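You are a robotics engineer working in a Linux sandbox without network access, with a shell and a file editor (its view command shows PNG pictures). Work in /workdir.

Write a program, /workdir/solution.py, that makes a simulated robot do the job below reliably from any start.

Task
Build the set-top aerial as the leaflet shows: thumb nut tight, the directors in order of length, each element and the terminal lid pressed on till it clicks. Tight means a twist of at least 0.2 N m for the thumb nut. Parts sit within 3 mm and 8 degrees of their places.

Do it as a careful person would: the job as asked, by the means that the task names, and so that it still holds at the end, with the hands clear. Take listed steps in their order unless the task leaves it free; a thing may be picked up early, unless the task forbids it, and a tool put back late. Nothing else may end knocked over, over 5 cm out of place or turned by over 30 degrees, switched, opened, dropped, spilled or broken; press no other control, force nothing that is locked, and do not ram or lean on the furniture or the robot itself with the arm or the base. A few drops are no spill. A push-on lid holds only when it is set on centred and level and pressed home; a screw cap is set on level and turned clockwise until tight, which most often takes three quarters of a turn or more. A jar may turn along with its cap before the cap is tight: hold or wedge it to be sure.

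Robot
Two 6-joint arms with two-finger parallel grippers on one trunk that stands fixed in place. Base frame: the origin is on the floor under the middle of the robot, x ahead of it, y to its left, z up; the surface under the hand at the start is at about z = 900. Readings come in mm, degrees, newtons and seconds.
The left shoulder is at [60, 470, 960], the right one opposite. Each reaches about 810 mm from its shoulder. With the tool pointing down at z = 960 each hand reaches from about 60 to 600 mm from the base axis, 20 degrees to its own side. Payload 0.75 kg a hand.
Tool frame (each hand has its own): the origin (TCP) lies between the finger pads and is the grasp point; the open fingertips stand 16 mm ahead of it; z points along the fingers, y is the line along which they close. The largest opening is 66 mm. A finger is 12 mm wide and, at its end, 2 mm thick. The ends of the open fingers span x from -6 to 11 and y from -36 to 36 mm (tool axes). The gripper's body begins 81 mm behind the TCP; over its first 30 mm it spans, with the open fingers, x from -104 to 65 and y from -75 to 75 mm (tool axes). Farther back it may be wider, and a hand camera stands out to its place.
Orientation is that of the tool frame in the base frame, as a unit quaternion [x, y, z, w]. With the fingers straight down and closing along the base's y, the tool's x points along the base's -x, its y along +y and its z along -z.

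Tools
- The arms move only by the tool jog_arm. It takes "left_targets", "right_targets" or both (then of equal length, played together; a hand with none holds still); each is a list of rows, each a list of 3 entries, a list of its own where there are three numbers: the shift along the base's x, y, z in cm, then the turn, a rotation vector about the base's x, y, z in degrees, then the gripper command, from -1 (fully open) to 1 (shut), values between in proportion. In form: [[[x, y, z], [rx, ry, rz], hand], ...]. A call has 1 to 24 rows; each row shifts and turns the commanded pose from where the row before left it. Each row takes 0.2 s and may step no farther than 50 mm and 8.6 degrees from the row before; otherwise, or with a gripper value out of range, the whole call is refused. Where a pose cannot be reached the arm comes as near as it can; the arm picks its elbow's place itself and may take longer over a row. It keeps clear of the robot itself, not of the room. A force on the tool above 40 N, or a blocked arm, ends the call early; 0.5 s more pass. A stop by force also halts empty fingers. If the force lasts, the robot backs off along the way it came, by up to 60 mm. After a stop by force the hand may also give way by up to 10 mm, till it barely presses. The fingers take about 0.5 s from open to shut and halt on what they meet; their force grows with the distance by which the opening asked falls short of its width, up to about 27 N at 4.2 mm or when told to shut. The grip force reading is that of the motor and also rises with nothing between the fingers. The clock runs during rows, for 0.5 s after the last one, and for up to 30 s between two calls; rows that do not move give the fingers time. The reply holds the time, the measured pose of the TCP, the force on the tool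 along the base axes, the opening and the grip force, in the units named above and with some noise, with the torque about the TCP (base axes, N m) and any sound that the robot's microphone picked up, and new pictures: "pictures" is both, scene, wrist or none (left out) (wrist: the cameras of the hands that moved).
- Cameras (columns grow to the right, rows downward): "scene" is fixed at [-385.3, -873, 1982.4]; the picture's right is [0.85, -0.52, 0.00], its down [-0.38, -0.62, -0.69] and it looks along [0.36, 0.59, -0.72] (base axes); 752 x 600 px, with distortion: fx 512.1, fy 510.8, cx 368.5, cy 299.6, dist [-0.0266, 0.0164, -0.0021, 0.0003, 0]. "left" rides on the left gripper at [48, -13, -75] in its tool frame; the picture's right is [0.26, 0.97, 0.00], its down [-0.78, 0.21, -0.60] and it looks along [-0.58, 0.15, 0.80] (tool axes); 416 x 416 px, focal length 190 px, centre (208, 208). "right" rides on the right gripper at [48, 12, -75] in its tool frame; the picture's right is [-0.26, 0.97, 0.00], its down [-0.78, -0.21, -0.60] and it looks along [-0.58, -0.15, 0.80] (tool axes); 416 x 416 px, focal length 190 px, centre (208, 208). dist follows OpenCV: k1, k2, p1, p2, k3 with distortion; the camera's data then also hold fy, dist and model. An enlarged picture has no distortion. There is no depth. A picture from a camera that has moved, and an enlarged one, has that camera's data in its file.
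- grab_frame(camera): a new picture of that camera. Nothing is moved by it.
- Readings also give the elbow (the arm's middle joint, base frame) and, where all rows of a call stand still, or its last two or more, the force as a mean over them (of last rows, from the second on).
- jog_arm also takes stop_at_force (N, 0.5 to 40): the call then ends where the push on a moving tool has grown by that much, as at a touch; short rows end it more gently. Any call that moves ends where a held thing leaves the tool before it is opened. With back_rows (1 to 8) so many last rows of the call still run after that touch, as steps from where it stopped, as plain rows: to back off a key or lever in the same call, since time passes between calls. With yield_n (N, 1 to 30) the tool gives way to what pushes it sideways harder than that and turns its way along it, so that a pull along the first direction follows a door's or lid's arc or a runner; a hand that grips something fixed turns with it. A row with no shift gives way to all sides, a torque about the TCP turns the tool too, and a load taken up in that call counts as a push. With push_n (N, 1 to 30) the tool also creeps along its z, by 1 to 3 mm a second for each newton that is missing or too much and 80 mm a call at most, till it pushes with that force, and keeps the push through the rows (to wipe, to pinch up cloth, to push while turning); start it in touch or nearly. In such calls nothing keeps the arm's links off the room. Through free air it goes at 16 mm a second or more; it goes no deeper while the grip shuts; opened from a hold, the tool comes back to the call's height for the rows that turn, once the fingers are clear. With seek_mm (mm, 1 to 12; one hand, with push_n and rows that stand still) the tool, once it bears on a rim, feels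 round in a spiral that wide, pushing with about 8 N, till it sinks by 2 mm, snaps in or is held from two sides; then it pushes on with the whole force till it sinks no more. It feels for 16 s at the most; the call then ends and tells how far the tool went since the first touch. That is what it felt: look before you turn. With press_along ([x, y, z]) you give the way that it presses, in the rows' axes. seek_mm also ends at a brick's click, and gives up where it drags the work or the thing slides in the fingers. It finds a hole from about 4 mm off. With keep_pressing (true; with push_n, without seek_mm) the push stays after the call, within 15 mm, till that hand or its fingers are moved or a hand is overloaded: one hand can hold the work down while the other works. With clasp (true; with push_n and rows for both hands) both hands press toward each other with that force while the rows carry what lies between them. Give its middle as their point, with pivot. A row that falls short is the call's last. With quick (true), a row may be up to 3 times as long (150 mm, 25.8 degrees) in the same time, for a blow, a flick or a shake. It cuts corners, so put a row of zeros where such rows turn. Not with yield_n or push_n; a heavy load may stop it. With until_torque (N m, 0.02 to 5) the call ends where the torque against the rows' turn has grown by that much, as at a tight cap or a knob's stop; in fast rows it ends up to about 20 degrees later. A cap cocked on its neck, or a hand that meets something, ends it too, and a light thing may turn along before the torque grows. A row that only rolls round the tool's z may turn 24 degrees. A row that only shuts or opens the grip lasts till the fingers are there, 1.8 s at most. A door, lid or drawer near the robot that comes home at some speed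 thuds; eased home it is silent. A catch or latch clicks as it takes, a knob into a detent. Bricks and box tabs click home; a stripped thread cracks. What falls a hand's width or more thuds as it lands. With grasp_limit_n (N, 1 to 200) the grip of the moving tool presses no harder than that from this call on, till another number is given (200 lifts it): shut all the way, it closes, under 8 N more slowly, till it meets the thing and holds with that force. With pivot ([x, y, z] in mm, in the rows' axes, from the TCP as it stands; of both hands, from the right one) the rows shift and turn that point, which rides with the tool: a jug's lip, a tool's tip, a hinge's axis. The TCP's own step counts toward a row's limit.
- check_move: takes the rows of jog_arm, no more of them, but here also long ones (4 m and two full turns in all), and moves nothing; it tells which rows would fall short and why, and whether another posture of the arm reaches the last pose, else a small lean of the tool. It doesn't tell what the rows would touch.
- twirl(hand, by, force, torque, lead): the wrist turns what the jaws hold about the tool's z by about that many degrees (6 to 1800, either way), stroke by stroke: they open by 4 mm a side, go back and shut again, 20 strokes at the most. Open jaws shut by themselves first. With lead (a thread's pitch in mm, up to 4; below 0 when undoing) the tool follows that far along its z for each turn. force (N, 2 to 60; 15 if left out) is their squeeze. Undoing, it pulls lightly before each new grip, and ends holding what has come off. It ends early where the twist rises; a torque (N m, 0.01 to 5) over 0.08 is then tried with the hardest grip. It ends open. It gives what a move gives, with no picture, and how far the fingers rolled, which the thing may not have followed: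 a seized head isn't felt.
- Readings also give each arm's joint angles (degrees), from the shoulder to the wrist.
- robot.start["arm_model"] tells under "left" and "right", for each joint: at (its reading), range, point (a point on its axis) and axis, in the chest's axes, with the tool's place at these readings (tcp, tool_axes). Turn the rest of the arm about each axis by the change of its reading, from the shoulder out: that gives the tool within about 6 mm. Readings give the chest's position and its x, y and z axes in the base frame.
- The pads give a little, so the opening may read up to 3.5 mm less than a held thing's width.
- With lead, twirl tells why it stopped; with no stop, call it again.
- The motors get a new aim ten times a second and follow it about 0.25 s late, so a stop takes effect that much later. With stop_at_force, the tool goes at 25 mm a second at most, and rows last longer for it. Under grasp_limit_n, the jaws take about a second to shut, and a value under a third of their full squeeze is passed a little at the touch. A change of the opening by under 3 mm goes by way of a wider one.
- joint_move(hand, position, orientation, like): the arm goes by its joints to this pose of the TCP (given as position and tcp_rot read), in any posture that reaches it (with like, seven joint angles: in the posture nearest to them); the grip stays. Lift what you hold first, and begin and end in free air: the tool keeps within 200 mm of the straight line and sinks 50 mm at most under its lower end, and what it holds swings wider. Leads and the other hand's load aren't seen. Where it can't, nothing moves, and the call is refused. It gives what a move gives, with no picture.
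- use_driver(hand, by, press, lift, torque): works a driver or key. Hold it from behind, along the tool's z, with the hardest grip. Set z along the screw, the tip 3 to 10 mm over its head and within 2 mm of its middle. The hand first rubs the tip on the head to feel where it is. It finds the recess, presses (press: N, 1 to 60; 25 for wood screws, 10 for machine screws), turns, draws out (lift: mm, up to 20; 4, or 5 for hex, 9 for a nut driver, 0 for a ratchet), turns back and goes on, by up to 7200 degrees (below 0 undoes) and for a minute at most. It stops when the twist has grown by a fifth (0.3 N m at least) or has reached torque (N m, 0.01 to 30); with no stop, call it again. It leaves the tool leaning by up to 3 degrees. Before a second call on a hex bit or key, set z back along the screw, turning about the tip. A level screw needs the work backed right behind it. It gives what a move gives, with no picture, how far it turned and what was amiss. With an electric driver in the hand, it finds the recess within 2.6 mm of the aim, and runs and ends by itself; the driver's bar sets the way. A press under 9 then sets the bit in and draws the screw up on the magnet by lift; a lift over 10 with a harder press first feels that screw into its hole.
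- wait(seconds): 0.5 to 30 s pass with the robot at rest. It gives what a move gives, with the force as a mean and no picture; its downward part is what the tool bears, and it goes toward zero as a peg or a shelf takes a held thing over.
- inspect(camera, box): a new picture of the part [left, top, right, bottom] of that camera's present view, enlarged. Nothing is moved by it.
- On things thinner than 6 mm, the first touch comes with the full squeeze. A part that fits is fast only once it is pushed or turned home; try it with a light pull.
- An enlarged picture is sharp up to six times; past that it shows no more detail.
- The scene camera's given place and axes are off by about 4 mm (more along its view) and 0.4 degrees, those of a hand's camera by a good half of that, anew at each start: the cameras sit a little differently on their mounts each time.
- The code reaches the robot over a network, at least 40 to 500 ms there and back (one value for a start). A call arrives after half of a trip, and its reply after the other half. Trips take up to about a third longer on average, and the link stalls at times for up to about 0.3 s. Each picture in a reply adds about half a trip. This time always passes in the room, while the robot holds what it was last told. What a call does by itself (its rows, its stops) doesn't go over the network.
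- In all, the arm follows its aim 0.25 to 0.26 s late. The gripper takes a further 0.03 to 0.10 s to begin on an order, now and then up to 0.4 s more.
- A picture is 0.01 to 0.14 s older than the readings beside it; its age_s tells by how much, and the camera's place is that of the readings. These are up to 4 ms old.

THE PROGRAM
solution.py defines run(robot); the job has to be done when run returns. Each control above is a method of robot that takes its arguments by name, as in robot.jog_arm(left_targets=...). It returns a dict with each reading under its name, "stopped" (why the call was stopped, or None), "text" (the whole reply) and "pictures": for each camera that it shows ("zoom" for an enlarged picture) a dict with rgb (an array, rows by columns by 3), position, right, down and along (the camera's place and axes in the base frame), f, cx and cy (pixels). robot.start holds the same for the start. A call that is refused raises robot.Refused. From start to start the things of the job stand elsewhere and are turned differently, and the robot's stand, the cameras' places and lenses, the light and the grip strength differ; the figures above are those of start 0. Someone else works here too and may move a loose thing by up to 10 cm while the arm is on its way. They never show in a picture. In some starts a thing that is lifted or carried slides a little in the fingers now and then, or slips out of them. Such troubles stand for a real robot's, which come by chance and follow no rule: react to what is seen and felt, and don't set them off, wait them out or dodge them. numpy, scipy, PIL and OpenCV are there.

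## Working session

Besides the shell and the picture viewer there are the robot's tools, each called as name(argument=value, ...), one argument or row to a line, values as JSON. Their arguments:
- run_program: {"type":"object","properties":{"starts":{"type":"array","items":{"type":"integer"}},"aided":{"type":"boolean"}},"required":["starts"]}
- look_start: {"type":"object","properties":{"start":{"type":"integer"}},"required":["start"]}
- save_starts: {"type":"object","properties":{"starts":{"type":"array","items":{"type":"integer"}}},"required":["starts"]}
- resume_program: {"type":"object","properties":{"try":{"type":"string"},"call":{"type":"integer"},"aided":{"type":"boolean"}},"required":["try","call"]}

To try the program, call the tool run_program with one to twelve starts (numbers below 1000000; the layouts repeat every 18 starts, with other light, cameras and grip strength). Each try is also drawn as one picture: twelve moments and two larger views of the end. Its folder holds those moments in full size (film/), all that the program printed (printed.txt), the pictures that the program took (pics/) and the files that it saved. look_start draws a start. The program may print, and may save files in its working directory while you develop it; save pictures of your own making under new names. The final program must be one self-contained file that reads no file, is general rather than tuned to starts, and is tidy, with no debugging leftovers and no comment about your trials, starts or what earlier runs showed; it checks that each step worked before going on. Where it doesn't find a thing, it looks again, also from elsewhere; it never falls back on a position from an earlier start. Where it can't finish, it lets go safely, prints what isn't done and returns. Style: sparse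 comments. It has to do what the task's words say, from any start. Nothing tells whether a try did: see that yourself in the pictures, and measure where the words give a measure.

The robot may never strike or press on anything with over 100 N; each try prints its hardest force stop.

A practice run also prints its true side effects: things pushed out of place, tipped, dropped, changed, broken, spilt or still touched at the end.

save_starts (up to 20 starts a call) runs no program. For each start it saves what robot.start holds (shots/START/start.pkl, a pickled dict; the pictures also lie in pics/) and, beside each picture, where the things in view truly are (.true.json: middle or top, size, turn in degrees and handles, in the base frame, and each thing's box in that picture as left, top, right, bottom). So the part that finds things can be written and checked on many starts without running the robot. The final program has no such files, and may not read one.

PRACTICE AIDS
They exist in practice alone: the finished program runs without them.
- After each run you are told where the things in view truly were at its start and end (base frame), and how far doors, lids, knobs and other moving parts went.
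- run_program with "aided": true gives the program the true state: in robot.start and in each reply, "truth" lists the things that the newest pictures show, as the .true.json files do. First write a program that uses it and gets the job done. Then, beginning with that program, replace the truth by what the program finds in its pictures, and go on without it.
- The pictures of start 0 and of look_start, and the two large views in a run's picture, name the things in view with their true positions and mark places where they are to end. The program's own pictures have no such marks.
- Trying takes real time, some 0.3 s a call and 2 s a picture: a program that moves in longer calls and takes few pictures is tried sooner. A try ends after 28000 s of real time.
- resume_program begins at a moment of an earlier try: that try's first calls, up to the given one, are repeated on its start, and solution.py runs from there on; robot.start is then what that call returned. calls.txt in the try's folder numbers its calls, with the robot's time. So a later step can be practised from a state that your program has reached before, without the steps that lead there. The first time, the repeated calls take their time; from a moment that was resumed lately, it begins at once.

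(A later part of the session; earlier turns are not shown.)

View /workdir/tmp/a.png

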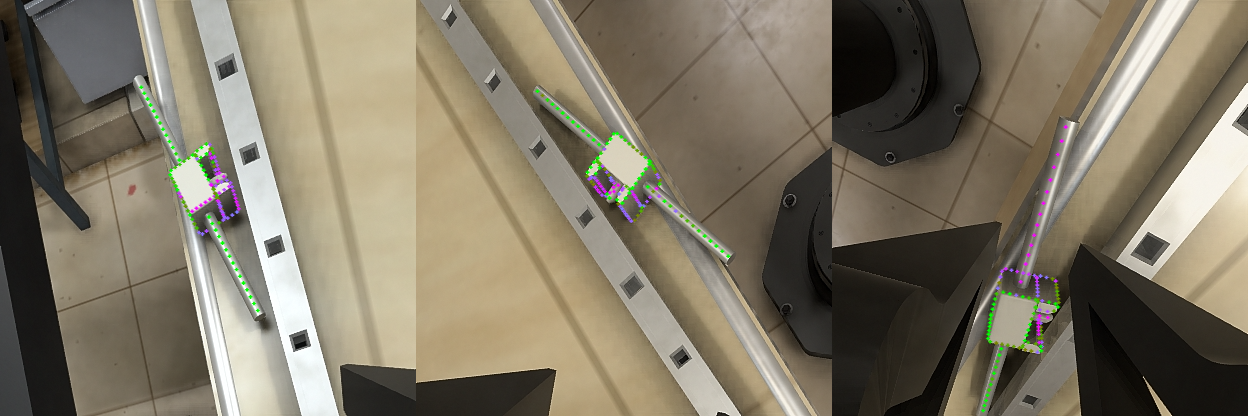

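```bash
cd /workdir; wc -l src/*.py; cat src/n_build.py
```

```text
   127 src/a_geom.py
   222 src/b_arm.py
   101 src/c_view.py
   101 src/d_shape.py
    65 src/e_parts.py
   175 src/f_fit.py
   149 src/g_calib.py
   292 src/h_find.py
   176 src/i_room.py
   120 src/j_grasp.py
   209 src/k_look.py
   240 src/l_handle.py
   194 src/m_site.py
   315 src/n_build.py
  2486 total


# ---------------------------------------------------------------- building

ENTRIES = {"mast": 34, "boom": 31.3, "nut": 16.3, "lid": 6}  # the height over its seat at which a part first touches
CLICKING = ("reflector", "dipole", "lid", *DIRECTORS)
TIGHT, SNUG = 0.24, 0.31  # the least twist and the one aimed for, in N m beyond that of the free-running nut
NUT_WIDTH, PITCH, STROKE = 24.8, 1.0, 280


def key_point(body):
    """Where a part meets its seat, in the part's frame."""
    return STUD_HOLE * EX * (body.name == "boom")


class Builder(SitePlanner):
    """Fits the parts in the leaflet's order."""

    def __init__(self, robot):
        super().__init__(robot)
        self.tight = False

    def host(self, body):
        return self.bodies[SEATS[body.name][0]]

    def seat(self, body):
        return self.host(body).pose @ SEATS[body.name][1]

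    def height(self, body):
        return apply(inv(self.seat(body)) @ body.pose, key_point(body))[2]

    def sits(self, body):
        """Whether the part is on its seat; the boom droops and the nut stands high until it is tight."""
        seat, point = self.seat(body), key_point(body)
        gap = apply(body.pose, point) - apply(seat, point)
        turn = norm(offset(alike(body.name, body.pose), seat)[:, 3:]).min()
        high, askew = {"nut": (12, 22), "boom": (5.5, 11)}.get(body.name, (4.6 if body.name == "lid" else 5.5, 9))
        return norm(gap[:2]) < 6.5 and abs(gap[2]) < high and turn < askew

    def carry_along(self, host, before):
        """What is fitted on a part that has moved has moved with it."""
        for body in self.fitted:
            if self.host(body) is host:
                old, body.local = body.local, host.local @ inv(before) @ body.local
                self.carry_along(body, old)

    def track(self, body, views):
        """Brings the pose of a part of the aerial up to date, and tells whether it was seen there."""
        before, pivot = body.local, pose(key_point(body))
        bases = [before @ spin(0, -np.degrees(np.arcsin(before[2, 1])))]
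        if body.name in SEATS:
            seats = alike(body.name, self.seat(body))
            bases.append(seats[norm(offset(seats, before)).argmin()])
        turns = [np.eye(4), *spin(2, np.array([-3, 3])), *spin(1, np.array([-7, -3.5, 3.5, 7]))]
        starts = [base @ pivot @ turn @ inv(pivot) for base in bases for turn in turns[:7 if body.name in SEATS else 3]]
        guess = refit(body, starts, views, self.others(body), (4, 4, 3, 1, 1, 3),
                      lambda where: 0.002 * norm(offset(where @ pivot, before @ pivot)))
        if guess.support > 0.8 * SURE:
            body.adopt(guess)
            self.carry_along(body, before)
        return guess.support > 0.8 * SURE

    def review(self, body):
        radius, views = np.clip(norm(body.shape.high) + 20, 40, 240), []
        for _ in range(2):
            views.append(self.look(body.middle, radius, views, 40, [body]))
        if body.name in CLICKING:
            self.track(self.host(body), views)
        return self.track(body, views)

    def find_aerial(self):
        foot, before = self.bodies["foot"], self.bodies["foot"].local
        if not self.review(foot):
            self.locate(foot)
            foot.local = foot.local @ spin(2, 180 * (angle(before[:3, 0], foot.pose[:3, 0]) > 90))
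            self.carry_along(foot, before)
        for body in self.fitted[:2]:
            self.review(body)

    def watch(self, body, sides=2):
        """Measures a held part and its seat together, with its own hand's camera and with the other one's."""
        host, entry = self.host(body), ENTRIES.get(body.name, 9)
        point = apply(self.seat(body), key_point(body) + (entry + 6) * EZ)
        radius = {"nut": 32, "lid": 45}.get(body.name, 75)
        views = [self.zoom(body.holder, point, 0.8 * radius)]
        for _ in range(sides):
            views.append(self.look(point, radius, views, 25, [body, host]))
        self.feel(body, views)
        if not self.track(host, views):
            self.find_aerial()
            return False
        before = host.local
        fit([body, host], views, self.others(body, host), (2.5, 1.5, 1.2), leeway=(2, 2, 2, 1, 1, 1))
        self.carry_along(host, before)
        return body.support > 0.7 * SURE

    def line_up(self, body, attempt):
        """Holds the part just over its seat; later attempts aim a little beside where the last one stuck."""
        arm, entry = body.holder, ENTRIES.get(body.name, 9)
        aside = spin(2, 137 * attempt)[:3, 0] * 0.6 * np.sqrt(max(attempt - 1, 0))
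        for _ in range(6):
            seen = self.watch(body, 1 if self.height(body) > entry + 10 else 2)
            goal = pose(aside - entry * EZ) @ self.seat(body) @ shift(z=entry) @ inv(body.local)
            error = offset(shift(z=entry + 5) @ goal, arm.tool)
            if not seen or norm(error[:2]) > 15 or norm(error[3:]) > 12:
                arm.follow(arm.line(shift(z=10) @ arm.tool, 5))
                self.hover(body)
            elif norm(error * (1, 1, 0.5, 1, 1, 1)) > 3.5:
                arm.settle(shift(z=entry + 5) @ goal, 2, step=5)
            else:
                arm.settle(shift(z=entry + 3) @ goal, 0.7, step=3)
                return goal
        raise Trouble(f"the {body.name} does not line up with its seat")

    def hover(self, body):
        turned = self.carry(body, alike(body.name, self.seat(body)))
        body.local, body.holder.taken = alike(body.name, np.array([body.local, body.holder.taken]))[:, -turned]

    def lower(self, body, goal):
        """Lets a part down in short steps, and tells whether it went in."""
        arm, entry = body.holder, ENTRIES.get(body.name, 9)
        end = 7 if body.name == "nut" else 0
        for height in np.linspace(entry, end, 2 + int((entry - end) / 6))[1:]:
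            arm.follow(arm.line(shift(z=height) @ goal, 2), free=False)
            if offset(arm.tool, goal)[2] > height + 2.5 and body.name not in CLICKING:
                pivot = shift(z=height) @ goal @ body.local @ pose(key_point(body))
                turns = np.sin(np.linspace(0, 4 * np.pi, 21)) * (12 if body.name == "nut" else 1.5)
                arm.follow(arm.along(pivot @ spin(2, turns) @ inv(pivot) @ shift(z=height) @ goal), free=False)
            if offset(arm.tool, goal)[2] > height + 3.2:
                break
        return offset(arm.tool, goal)[2] < end + 4.5

    def press(self, body, most):
        """Presses a held part on, harder and harder, square to the boom as that dips; tells whether it clicked."""
        arm, seats, trim = body.holder, alike(body.name, self.seat(body)), 0
        seat, socket = seats[norm(offset(seats, body.pose)).argmin()], self.bodies["foot"].pose @ shift(z=30)
        lever = (inv(socket) @ seat)[0, 3]
        for force in np.arange(3, most + 1, 1.5):
            sunk = max(2 - self.height(body), 0)
            if self.snapped or sunk > 6 + abs(lever) / 16:
                break
            aim = socket @ spin(1, np.degrees(sunk * lever / (lever ** 2 + 80 ** 2))) @ inv(socket) @ seat
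            aim[2, 3] = body.pose[2, 3]
            lag = arm.line(aim @ inv(body.local))[-1] - arm.q
            trim = np.clip(trim + 0.6 * lag, -2 * SOFTNESS, 2 * SOFTNESS)
            arm.push(-force * aim[:3, 2], body.pose[:3, 3], lag + trim)
        for _ in range(2):
            arm.push(-1.0 * EZ, body.pose[:3, 3])
        return self.snapped

    def insert(self, body):
        arm = body.holder
        self.hover(body)
        for attempt in range(9 if body.name == "nut" else 5):
            goal, self.snapped = self.line_up(body, attempt), False
            inside = self.lower(body, goal)
            if body.name in CLICKING:
                inside = self.press(body, 10 if inside else 5) or self.watch(body) and self.sits(body)
            elif inside:
                arm.push(-2.5 * EZ, apply(body.pose, key_point(body)))
            if inside:
                arm.let_go()
                arm.back_off()
                return
            arm.follow(arm.line(shift(z=ENTRIES.get(body.name, 9) + 6) @ goal, 4))
        raise Trouble(f"the {body.name} does not go onto its seat")

    def press_again(self, body):
        grasps, where = Grasps(body.name, body.shape), body.pose
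        cost = self.seat_costs(body, where, self.obstacles(body), turned=False) + grasps.costs
        if not np.isfinite(cost.min()):
            raise NoWay(f"no hand gets at the {body.name}")
        side, index = np.unravel_index((cost + self.whims(cost.shape)).argmin(), cost.shape)
        arm = self.arms[side]
        self.grip(arm, body, grasps.tools[index], grasps.widths[index])
        self.snapped = self.popped = False
        self.press(body, 15)
        arm.let_go()
        arm.back_off()
        body.local = where

    def seen_seated(self, body):
        return any(self.review(body) and self.sits(body) for _ in range(2))

    def on_aerial(self, body):
        """Whether a part that was let go of up on the aerial is still there."""
        return not body.holder and body.local is not None and norm(offset(body.pose, self.seat(body))[:3]) < 30 and self.review(body)

    def fit_part(self, body):
        if self.setbacks:
            self.find_aerial()
        aloft = self.on_aerial(body)
        if not (aloft and self.sits(body)):
            site = self.bodies["foot"].pose
            if not aloft:
                self.uncover(body, site)
            try:
                self.fetch(body, self.seat_costs(body, self.seat(body), self.obstacles(body)))
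            except NoGrasp:
                self.move_aside(body, self.ghosts(site, body.name), self.onward_costs(body, site))
                raise
            self.insert(body)
            if not self.snapped and not self.seen_seated(body):
                raise Trouble(f"the {body.name} is not on its seat")
        if body.name in CLICKING:
            if not self.snapped and self.missing_clicks() >= 0:
                self.press_again(body)
            if not self.snapped and self.missing_clicks() >= 0:
                raise Trouble(f"the {body.name} has not clicked")
            body.local = self.seat(body)
        self.fitted.append(body)
        self.snapped = False

    def missing_clicks(self):
        return sum(body.name in CLICKING for body in self.fitted) - self.clicks

    def mend(self):
        """After a pop, presses the parts on again, the latest first, till every click is accounted for."""
        lid = self.bodies["lid"]
        suspects = [body for body in self.fitted if body.name in CLICKING and not (lid in self.fitted and body is self.host(lid))]
        for _ in range(len(suspects) + 6):
            if not suspects or not (self.popped or self.missing_clicks() > 0):
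                break
            if not self.seen_seated(suspects[-1]):
                self.fitted.remove(suspects[-1])
                self.popped = False
            else:
                self.press_again(suspects[-1])
            if not self.popped:
                suspects.pop()
        self.clicks, self.snapped = self.clicks + self.missing_clicks(), False

    def twist(self, arm):
        return np.mean([self.call("wait", seconds=0.5)[f"{arm.name}_moment"][2] for _ in range(3)])

    def twist_home(self, arm, free_twist):
        """Turns on in small steps, bearing down to keep the foot still, and tells whether the nut got tight."""
        arm.push(-6 * EZ)
        most = 0.0
        for step in range(16):
            twist = self.twist(arm) - free_twist
            most = max(most, twist)
            if twist > SNUG or arm.margin(arm.tool) < -3 or (step > 4 and most < 0.06):
                break
            arm.roll(np.clip(60 * (SNUG - twist), 4, 8))
        return most > TIGHT

    def stroke(self, arm, twists):
        """Grips the nut and turns it as far as the wrist goes, or till it is tight."""
        arm.set_opening(0)
        for _ in range(2):
            if abs(arm.width - NUT_WIDTH) > 3:
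                raise Trouble("the fingers have no hold on the nut")
            if arm.roll(STROKE / 2, until_torque=0.11)["stopped"] or arm.reading("moment")[2] > np.median(twists) + 0.1:
                self.tight = self.twist_home(arm, np.median(twists)) and abs(arm.width - NUT_WIDTH) < 3
                break
            twists.append(arm.reading("moment")[2])
        arm.set_opening(NUT_WIDTH + SLACK)

    def tighten(self):
        nut, twists = self.bodies["nut"], [0.05]
        if self.setbacks:
            self.find_aerial()
        arm = min(self.arms, key=lambda arm: strain(arm, screwing_pose(arm, nut.pose)))
        arm.opening = NUT_WIDTH + SLACK
        self.move(arm, shift(z=18) @ screwing_pose(arm, nut.pose, 150))
        for strokes in range(16):
            if strokes % 3 == 0:
                own = self.zoom(arm, nut.middle, 30)
                nut.local = levelled(nut.local, nut.local[2, 3])
                if not self.track(nut, [own, self.look(nut.middle, 40, [own], 25, [nut], [self.other(arm)])]):
                    raise Trouble("the nut is not where it was")
            arm.settle(screwing_pose(arm, nut.pose, 150), 1.5, step=5)
            self.stroke(arm, twists)
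            if self.tight:
                arm.back_off(22)
                return self.find_aerial()
            nut.local[2, 3] = max(nut.local[2, 3] - PITCH * STROKE / 360, self.seat(nut)[2, 3])
            arm.follow(arm.arc(arm.q, arm.ik(shift(z=2) @ screwing_pose(arm, nut.pose, 150))))
        raise Trouble("the nut does not get tight")

    def remaining(self):
        return [name for name in SEATS if self.bodies[name] not in self.fitted]

    def build(self):
        self.survey()
        for name in MARKS:
            if self.bodies[name].support < 0.5:
                self.persist(self.locate, self.bodies[name], tries=3)
        self.persist(self.set_foot)
        for _ in range(2 * len(SEATS)):
            if not self.remaining():
                return
            name = self.remaining()[0]
            self.persist(self.fit_part, self.bodies[name])
            if name == "nut":
                self.persist(self.tighten)
            self.persist(self.mend)

    def finish(self):
        """Leaves the hands empty and clear of the aerial."""
        for arm in self.arms:
            with contextlib.suppress(Trouble):
                self.persist(self.rest, arm)


def run(robot):
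    builder = Builder(robot)
    try:
        builder.build()
        print("The aerial is built.")
    except Trouble as trouble:
        undone = builder.remaining() + ["tightening the nut"] * (not builder.tight)
        print(f"Stopped: {trouble}. Not done: {', '.join(undone) or 'making sure of every click'}.")
    builder.finish()
```

```bash
cd /workdir; cat src/b_arm.py; cat dev/drive.py; cat dev/use; cat dev/ov
```

```text
JOINT_LOW = np.array([-100, -70, 30, -120, 12, -168])
JOINT_HIGH = np.array([100, 66, 165, 120, 120, 168])
SOFTNESS = np.array([1.33, 0.216, 0.252, 5.7, 1.55, 5.5])  # degrees per N m
FULL_OPENING = 66.0
SLACK = 16.0  # how much wider than a part the fingers open


class Trouble(Exception):
    """A step did not go as it should."""


class NoWay(Trouble):
    """The arms cannot do a step as things stand."""


class NoGrasp(NoWay):
    """No grasp leads from where a part lies to where it is wanted."""


def fingers_down(yaw=0.0, pitch=0.0, roll=0.0):
    return spin(2, yaw) @ spin(1, 180 + np.asarray(pitch)) @ spin(0, roll)


class Arm:
    """One arm. Poses are true ones: the readings corrected by the calibration."""

    def __init__(self, rig, name):
        self.rig, self.name, self.side = rig, name, 1 if name == "left" else -1
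        start = rig.state
        model = start["arm_model"][name]
        chest = np.round(start["chest position"])
        self.shoulder = chest + model["point"][1]
        tool = pose(chest + model["tcp"], Rotation.from_matrix(np.transpose(model["tool_axes"])).as_matrix())
        picture = start["pictures"][name]
        self.given_mount = inv(tool) @ camera_pose(picture)
        self.f, self.centre = picture["f"], np.array([picture["cx"], picture["cy"]])
        self.errors = np.zeros(17)      # joint offsets, the camera's shift and turn, the shoulder's shift and tilt
        self.slack = np.zeros(6)        # where each joint lies in its friction band, -1 to 1
        self.read_motors()
        self.command = self.lead(self.q, self.slack)
        self.opening = FULL_OPENING
        self.held, self.taken, self.held_width = None, None, 0.0
        self.table_tone = np.zeros(3, np.float32)

    @property
    def base(self):
        return pose(self.shoulder + self.errors[12:15]) @ spin(0, self.errors[15]) @ spin(1, self.errors[16])

    def fk(self, q):
        return forward(q, self.base, self.side)[2]

    def ik(self, T):
        return inverse(T, self.base, self.side)

    def reading(self, key):
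        return np.array(self.rig.state[f"{self.name}_{key}"], float)

    def read_motors(self):
        read = pose(self.reading("position"), Rotation.from_quat(self.reading("tcp_rot")).as_matrix())
        self.motors = inverse(read, pose(self.shoulder), self.side)

    @property
    def q(self):
        return self.motors + self.errors[:6]

    @property
    def tool(self):
        return self.fk(self.q)

    @property
    def mount(self):
        return pose(self.errors[6:9], rot(self.errors[9:12])) @ self.given_mount

    @property
    def width(self):
        return float(self.reading("width"))

    def margin(self, T):
        """Degrees left to the nearest joint limit; negative out of reach."""
        q = self.ik(T) - self.errors[:6]
        return np.minimum(q - JOINT_LOW, JOINT_HIGH - q).min(-1)

    def lead(self, q, slack):
        """The command that holds the joints at these angles against their sag and friction."""
        reach = norm(forward(q, np.eye(4), self.side)[1][:2, 3]) / 1000
        sag, band = (0, 0.3 - 2.8 * reach, -0.52, 0, 0, 0), (0.15, 0.08 + 1.5 * reach, 0.38, 0.12, 0.17, 0.1)
        return forward(q - self.errors[:6] + sag + np.multiply(band, slack), pose(self.shoulder), self.side)[2]

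    def give(self, force, point=None):
        """How far the joints yield when the tool exerts a force at a point."""
        local = np.zeros(3) if point is None else apply(inv(self.tool), point)
        levers = np.degrees(apply(self.fk(self.q + 0.01 * np.eye(6)), local) - apply(self.tool, local)) / 10
        return SOFTNESS * (levers @ force)

    def rows_to(self, command):
        step, self.command = offset(command, self.command), command
        n = int(max(norm(step[:3]) / 49, norm(step[3:]) / 8.5)) + 1
        return [[list(step[:3] / 10 / n), list(step[3:] / n), 1 - 2 * self.opening / FULL_OPENING]] * n

    def rows(self, path):
        rows = []
        for before, q in zip([self.q, *path], path):
            self.slack = np.clip(self.slack + (q - before) / 0.04, -1, 1)
            rows += self.rows_to(self.lead(q, self.slack))
        return rows

    def push(self, force, point=None, trim=0.0):
        """Bear on what the tool touches with about this force; with none, go slack."""
        give, start = self.give(np.array(force, float), point), self.command
        self.slack = np.clip(give / 0.3, -1, 1)
        way = offset(self.lead(self.q + give + trim, self.slack), start)
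        rows = [row for share in (1 / 3, 2 / 3, 1) for row in self.rows_to(nudged(start, share * way))]
        return self.rig.play({self: rows}, free=False)

    def line(self, goal, step=40.0, turn=6.0):
        """Joint angles along the straight way to a pose, as far as the arm reaches."""
        way = offset(goal, self.tool)
        n = int(max(norm(way[:3]) / step, norm(way[3:]) / turn)) + 1
        return self.along(nudged(self.tool, way * np.arange(1, n + 1)[:, None] / n))

    def along(self, tools):
        reached = self.margin(tools) > -15
        return self.ik(tools[reached]) if reached.any() else [self.q]

    def arc(self, start, goal, step=32.0, turn=5.6):
        """Joint angles from one set to another, with a soft beginning and end."""
        probe = self.fk(np.linspace(start, goal, 13))
        way = offset(probe[1:], probe[:-1])
        share = np.linspace(0, 1, int(max(norm(way[:, :3]).sum() / step, norm(way[:, 3:]).sum() / turn)) + 4)[1:]
        return start + np.outer(share ** 2 * (3 - 2 * share), goal - start)

    def follow(self, path, **options):
        return self.rig.play({self: self.rows(path)}, **options)

    def settle(self, goal, tolerance=1.0, step=12.0):
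        """Goes straight to a pose through free air, correcting till it is there."""
        for attempt in range(3):
            self.follow(self.line(goal, step))
            error = norm(offset(self.tool, goal)[:3] * (1, 1, 0.6))
            if error < tolerance:
                return
            if attempt and error > 7:
                raise Trouble(f"the {self.name} hand is held up")

    def roll(self, turn, **options):
        """Turns the tool clockwise about its own axis."""
        return self.rig.play({self: self.rows_to(self.command @ spin(2, turn))}, free=False, **options)

    def set_opening(self, opening):
        self.opening = min(opening, FULL_OPENING)
        self.rig.play({self: self.rows_to(self.command) * 2}, free=False)

    def take(self, body, local):
        if body.holder:
            body.holder.held = None
        body.local, body.holder = local, self
        self.held, self.taken, self.held_width = body, local, self.width

    def forget_load(self):
        if self.held:
            self.held.local, self.held.holder, self.held = self.held.pose, None, None

    def let_go(self):
        self.forget_load()
        self.set_opening(self.width + SLACK)

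    def back_off(self, distance=35.0):
        self.follow(self.line(self.tool @ shift(z=-distance), 10))


def camera_pose(picture):
    axes = np.stack([picture["right"], picture["down"], picture["along"]], 1)
    return pose(picture["position"], Rotation.from_matrix(axes).as_matrix())


class Rig:
    """The link to the robot, with its latest readings."""

    def __init__(self, robot):
        self.robot, self.state = robot, dict(robot.start)
        self.arms = [Arm(self, "left"), Arm(self, "right")]
        self.snapped = self.popped = False  # whether a part was heard to click on, or to pop off, lately
        self.clicks = 0                     # how many parts have clicked and not popped off

    def other(self, arm):
        return self.arms[1 - self.arms.index(arm)]

    def call(self, control, **arguments):
        try:
            reply = getattr(self.robot, control)(**arguments)
        except self.robot.Refused as refusal:
            raise Trouble(f"a call was refused ({refusal})") from refusal
        self.state.update(reply)
        heard = str(reply.get("heard"))
        self.snapped |= "snap" in heard
        self.popped |= "pop" in heard
        self.clicks += heard.count("snap") - heard.count("pop")
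        for arm in self.arms if "left_position" in reply else ():
            arm.read_motors()
        for arm in self.arms:
            if arm.held and arm.width < 0.45 * arm.held_width:
                name = arm.held.name
                arm.forget_load()
                raise Trouble(f"the {name} slipped out of the fingers")
        return reply

    def play(self, rows, free=True, **options):
        count = max(len(r) for r in rows.values())
        rows = {arm: r + [[[0, 0, 0], [0, 0, 0], r[-1][2]]] * (count - len(r)) for arm, r in rows.items()}
        done = False
        try:
            for i in range(0, count, 24):
                reply = self.call("jog_arm", **{f"{a.name}_targets": r[i:i + 24] for a, r in rows.items()}, **options)
                if reply["stopped"]:
                    break
            done = not reply["stopped"]
        finally:
            for arm in rows if free or not done else ():
                arm.command = arm.lead(arm.q, arm.slack)
        return reply
"""development wrapper: logging, truth comparison, checkpoints"""
import os; os.environ['OMP_NUM_THREADS']=os.environ['OPENBLAS_NUM_THREADS']='1'
import sys,time,pickle,traceback,resource,json
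from core import *
import core
from rec import Rec
cv2.setNumThreads(1)
np.set_printoptions(precision=1,suppress=True,linewidth=200)
NM={'aerial foot':'foot','thumb nut':'nut','terminal lid':'lid','lid':'cap'}; LEN={v:k for k,v in DIRECTORS.items()}
def tname(t): return LEN.get(int(max(t['size'])),'?') if t['name']=='director' else NM.get(t['name'],t['name'])
def ps(T): return 'None' if T is None else f'({T[0,3]:.1f} {T[1,3]:.1f} {T[2,3]:.1f} y{heading(T[:3,0]):.0f} t{angle(T[:3,2],EZ):.1f})'
def short(a):
    if isinstance(a,(Body,Arm)): return a.name
    if isinstance(a,np.ndarray): return ps(a) if a.shape==(4,4) else str(a) if a.size<7 else f'<{a.shape}>'
    if isinstance(a,View): return f'v{getattr(a,"n","")}'
    if isinstance(a,(list,tuple)): return '['+' '.join(map(short,a[:5]))+']'
    if isinstance(a,float): return f'{a:.2f}'
    return getattr(a,'__name__',str(a))[:30]
LOGGED='survey locate examine grip close_on feel hand_over meeting fetch carry put_down move_aside withdraw persist choose_site clear slide set_foot track review find_aerial watch line_up lower press insert press_again twist twist_home tighten rest'.split()
def state(b):
    return dict(arms=[{k:(getattr(a,k) if k!='held' else a.held and a.held.name) for k in('errors','slack','command','opening','held','taken','held_width','table_tone')} for a in b.arms],
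      bodies={n:(x.local,x.support) for n,x in b.bodies.items()},room=b.room,fitted=[x.name for x in b.fitted],tight=b.tight,clicks=b.clicks,cal=b.calibration and (b.calibration.expected,b.calibration.certainty))
def restore(b,s):
    for n,(l,su) in s['bodies'].items(): b.bodies[n].local,b.bodies[n].support=l,su
    for a,d in zip(b.arms,s['arms']):
        a.__dict__.update(d); a.errors=np.r_[a.errors,0,0][:17]
        if a.held: a.held=b.bodies[a.held]; a.held.holder=a; a.taken=d.get('taken',a.held.local)
    c=b.calibration=Calibration.__new__(Calibration); c.arms=b.arms; c.expected,c.certainty=s.get('cal') or (c.errors,25*np.diag(c.SPREAD**-2))
    b.room,b.tight,b.clicks=s['room'],s['tight'],s.get('clicks',sum(n in CLICKING for n in s['fitted'])); b.fitted=[b.bodies[n] for n in s['fitted']]
def instrument(cls,P,truth=lambda b:'',ck=None,names=LOGGED,case=None):
    depth=[0]
    def wrap(name):
        f=getattr(cls,name)
        def g(self,*a,**k):
            quiet=name in('feel','track','twist','rest','meeting','watch'); t=time.process_time()
            if name=='persist' and depth[0]==0 and ck: ck(self,'_'.join(map(short,a)))
            head=' '*depth[0]+name+' '+' '.join(map(short,a))
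            if not quiet: P('>'+head)
            if case and name in('feel','track','examine','locate','grip'): case(self,name,a)
            depth[0]+=1
            try: r=f(self,*a,**k)
            except Trouble as e: P('!'+head,'::',e); raise
            finally: depth[0]-=1
            b=next((x for x in a if isinstance(x,Body)),None); t=time.process_time()-t
            info=f'{ps(b.pose)} s{b.support:.2f} {truth(b)}' if b is not None and b.local is not None and name in('feel','track','examine','watch','lower','press','grip','put_down','insert') else ''
            if info or r is not None or t>2 or quiet: P('<'+head,'->',short(r) if r is not None else '',info,f'{t:.0f}s'*(t>2))
            if name=='survey':
                for b in self.bodies.values(): P('  =',b.name,ps(b.local),f'{b.support:.2f}',truth(b))
            return r
        g.__name__=name; setattr(cls,name,g)
    for n in names:
        if hasattr(cls,n): wrap(n)
LIMIT=3200
def drive(robot,resume=None,until=None):
    if resume and ' ' in resume:
        resume=min(resume.split(),key=lambda f:sum(norm(np.subtract(pickle.load(open(f,'rb'))['last'][k],robot.start[k])) for k in('left_position','right_position')))
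    s=pickle.load(open(resume,'rb')) if resume else None
    r=Rec(robot,s['n'] if s else 0,s and s['last']); known={}
    if s: r.start={**s['start'],**{k:v for k,v in r.last.items() if k not in('pictures','arm_model')}}
    first=s['start'] if s else dict(robot.start); pickle.dump(first,open('start.pkl','wb'))
    def truth(b):
        if b.name not in known or b.local is None: return ''
        t,n=known[b.name]; c=np.array([*t['centre'][:2],np.mean(t['foot_top_z'])])
        return f"[true{'' if n==r.n else ' old'} d{b.middle-c} y{t['yaw']:.0f} t{t['tilt']:.1f}]"
    call=Rig.call
    def logged(self,c,**k):
        try: return call(self,c,**k)
        finally:
            for t in self.state.pop('truth',None) or (): known[tname(t)]=t,r.n
    Rig.call=logged
    init=View.__init__
    def vinit(self,arm,p): init(self,arm,p); self.n=p.get('call')
    View.__init__=vinit
    class Stop(Exception): pass
    def ck(b,label):
        if label.startswith(('mend','rest','<','locate')): return
        pickle.dump({**state(b),'n':r.n,'last':{k:v for k,v in r.last.items() if k!='pictures'},'start':first},open(f'ck_{r.n}_{label}.pkl','wb'))
        r.P(f'== {label} call {r.n} time {b.state["time"]:.0f} real {time.time()-r.t0:.0f} cpu {time.process_time():.0f}')
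        if until and label.endswith(until): raise Stop
    cases=open('cases.pkl','wb')
    def case(b,name,a):
        pickle.dump((r.n,name,[x.name if hasattr(x,'name') else [v.n for v in x] if isinstance(x,list) else x for x in a],{**state(b),'room':None},{k:v for k,v in r.last.items() if k not in('pictures','arm_model','text')},dict(known)),cases); cases.flush()
        if time.time()-r.t0>LIMIT: print('CUT'); raise Stop
    instrument(Builder,r.P,truth,ck,case=case)
    if s:
        Builder.survey=lambda self:(restore(self,s),[setattr(x,'support',max(x.support,.5)) for x in self.bodies.values()])
        if 'set_foot' not in resume: Builder.set_foot=lambda self:'tighten' in resume and self.tighten()
    said=[]; core.print=lambda t:(r.P('PRINT',t),said.append(t))
    try: core.run(r)
    except Stop: pass
    except Exception: r.P(traceback.format_exc()); print(traceback.format_exc()[-900:])
    print(len(said),'prints:',' | '.join(t.replace('Trying again: ','') for t in list(dict.fromkeys(said))[-4:])[-300:])
    print(f'calls {r.n} real {time.time()-r.t0:.0f} cpu {time.process_time():.0f} mem {resource.getrusage(0).ru_maxrss>>10}')
#!/bin/sh
# use [checkpoint|-] [until]
cd /workdir; python dev/build.py
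R=None; [ -n "$1" ] && [ "$1" != - ] && R="'$(echo $(realpath $1))'"
U=None; [ -n "$2" ] && U="'$2'"
cat > solution.py <<X
import sys; sys.path.insert(0,'/workdir/dev')
from drive import drive
def run(robot): drive(robot,$R,$U)
X
#!/bin/sh
# overview
for r in "$@"; do R=$(ls -d /workdir/runs/$r | tail -1); echo "-- $r"; awk '/^#/{n=substr($1,2)+0; if($0~/pop/)printf "[pop %d] ",n; if($0~/thud/)printf "[thud %d] ",n} /^== /{sub("fit_part_","",$2); printf "| %s@%d ",$2,n} /^> *line_up/{printf "."} /^> *hand_over/{printf "H"} /^> *move_aside/{printf "A"} /^> *press_again/{printf "P"} /^> *find_aerial/{printf "F"} /^PRINT/{sub("PRINT ","");sub("Trying again: ","");gsub("the ",""); if($0!=l)printf " <%d %s> ",n,$0; else printf "+"; l=$0} END{print n}' $R/log.txt; done
```

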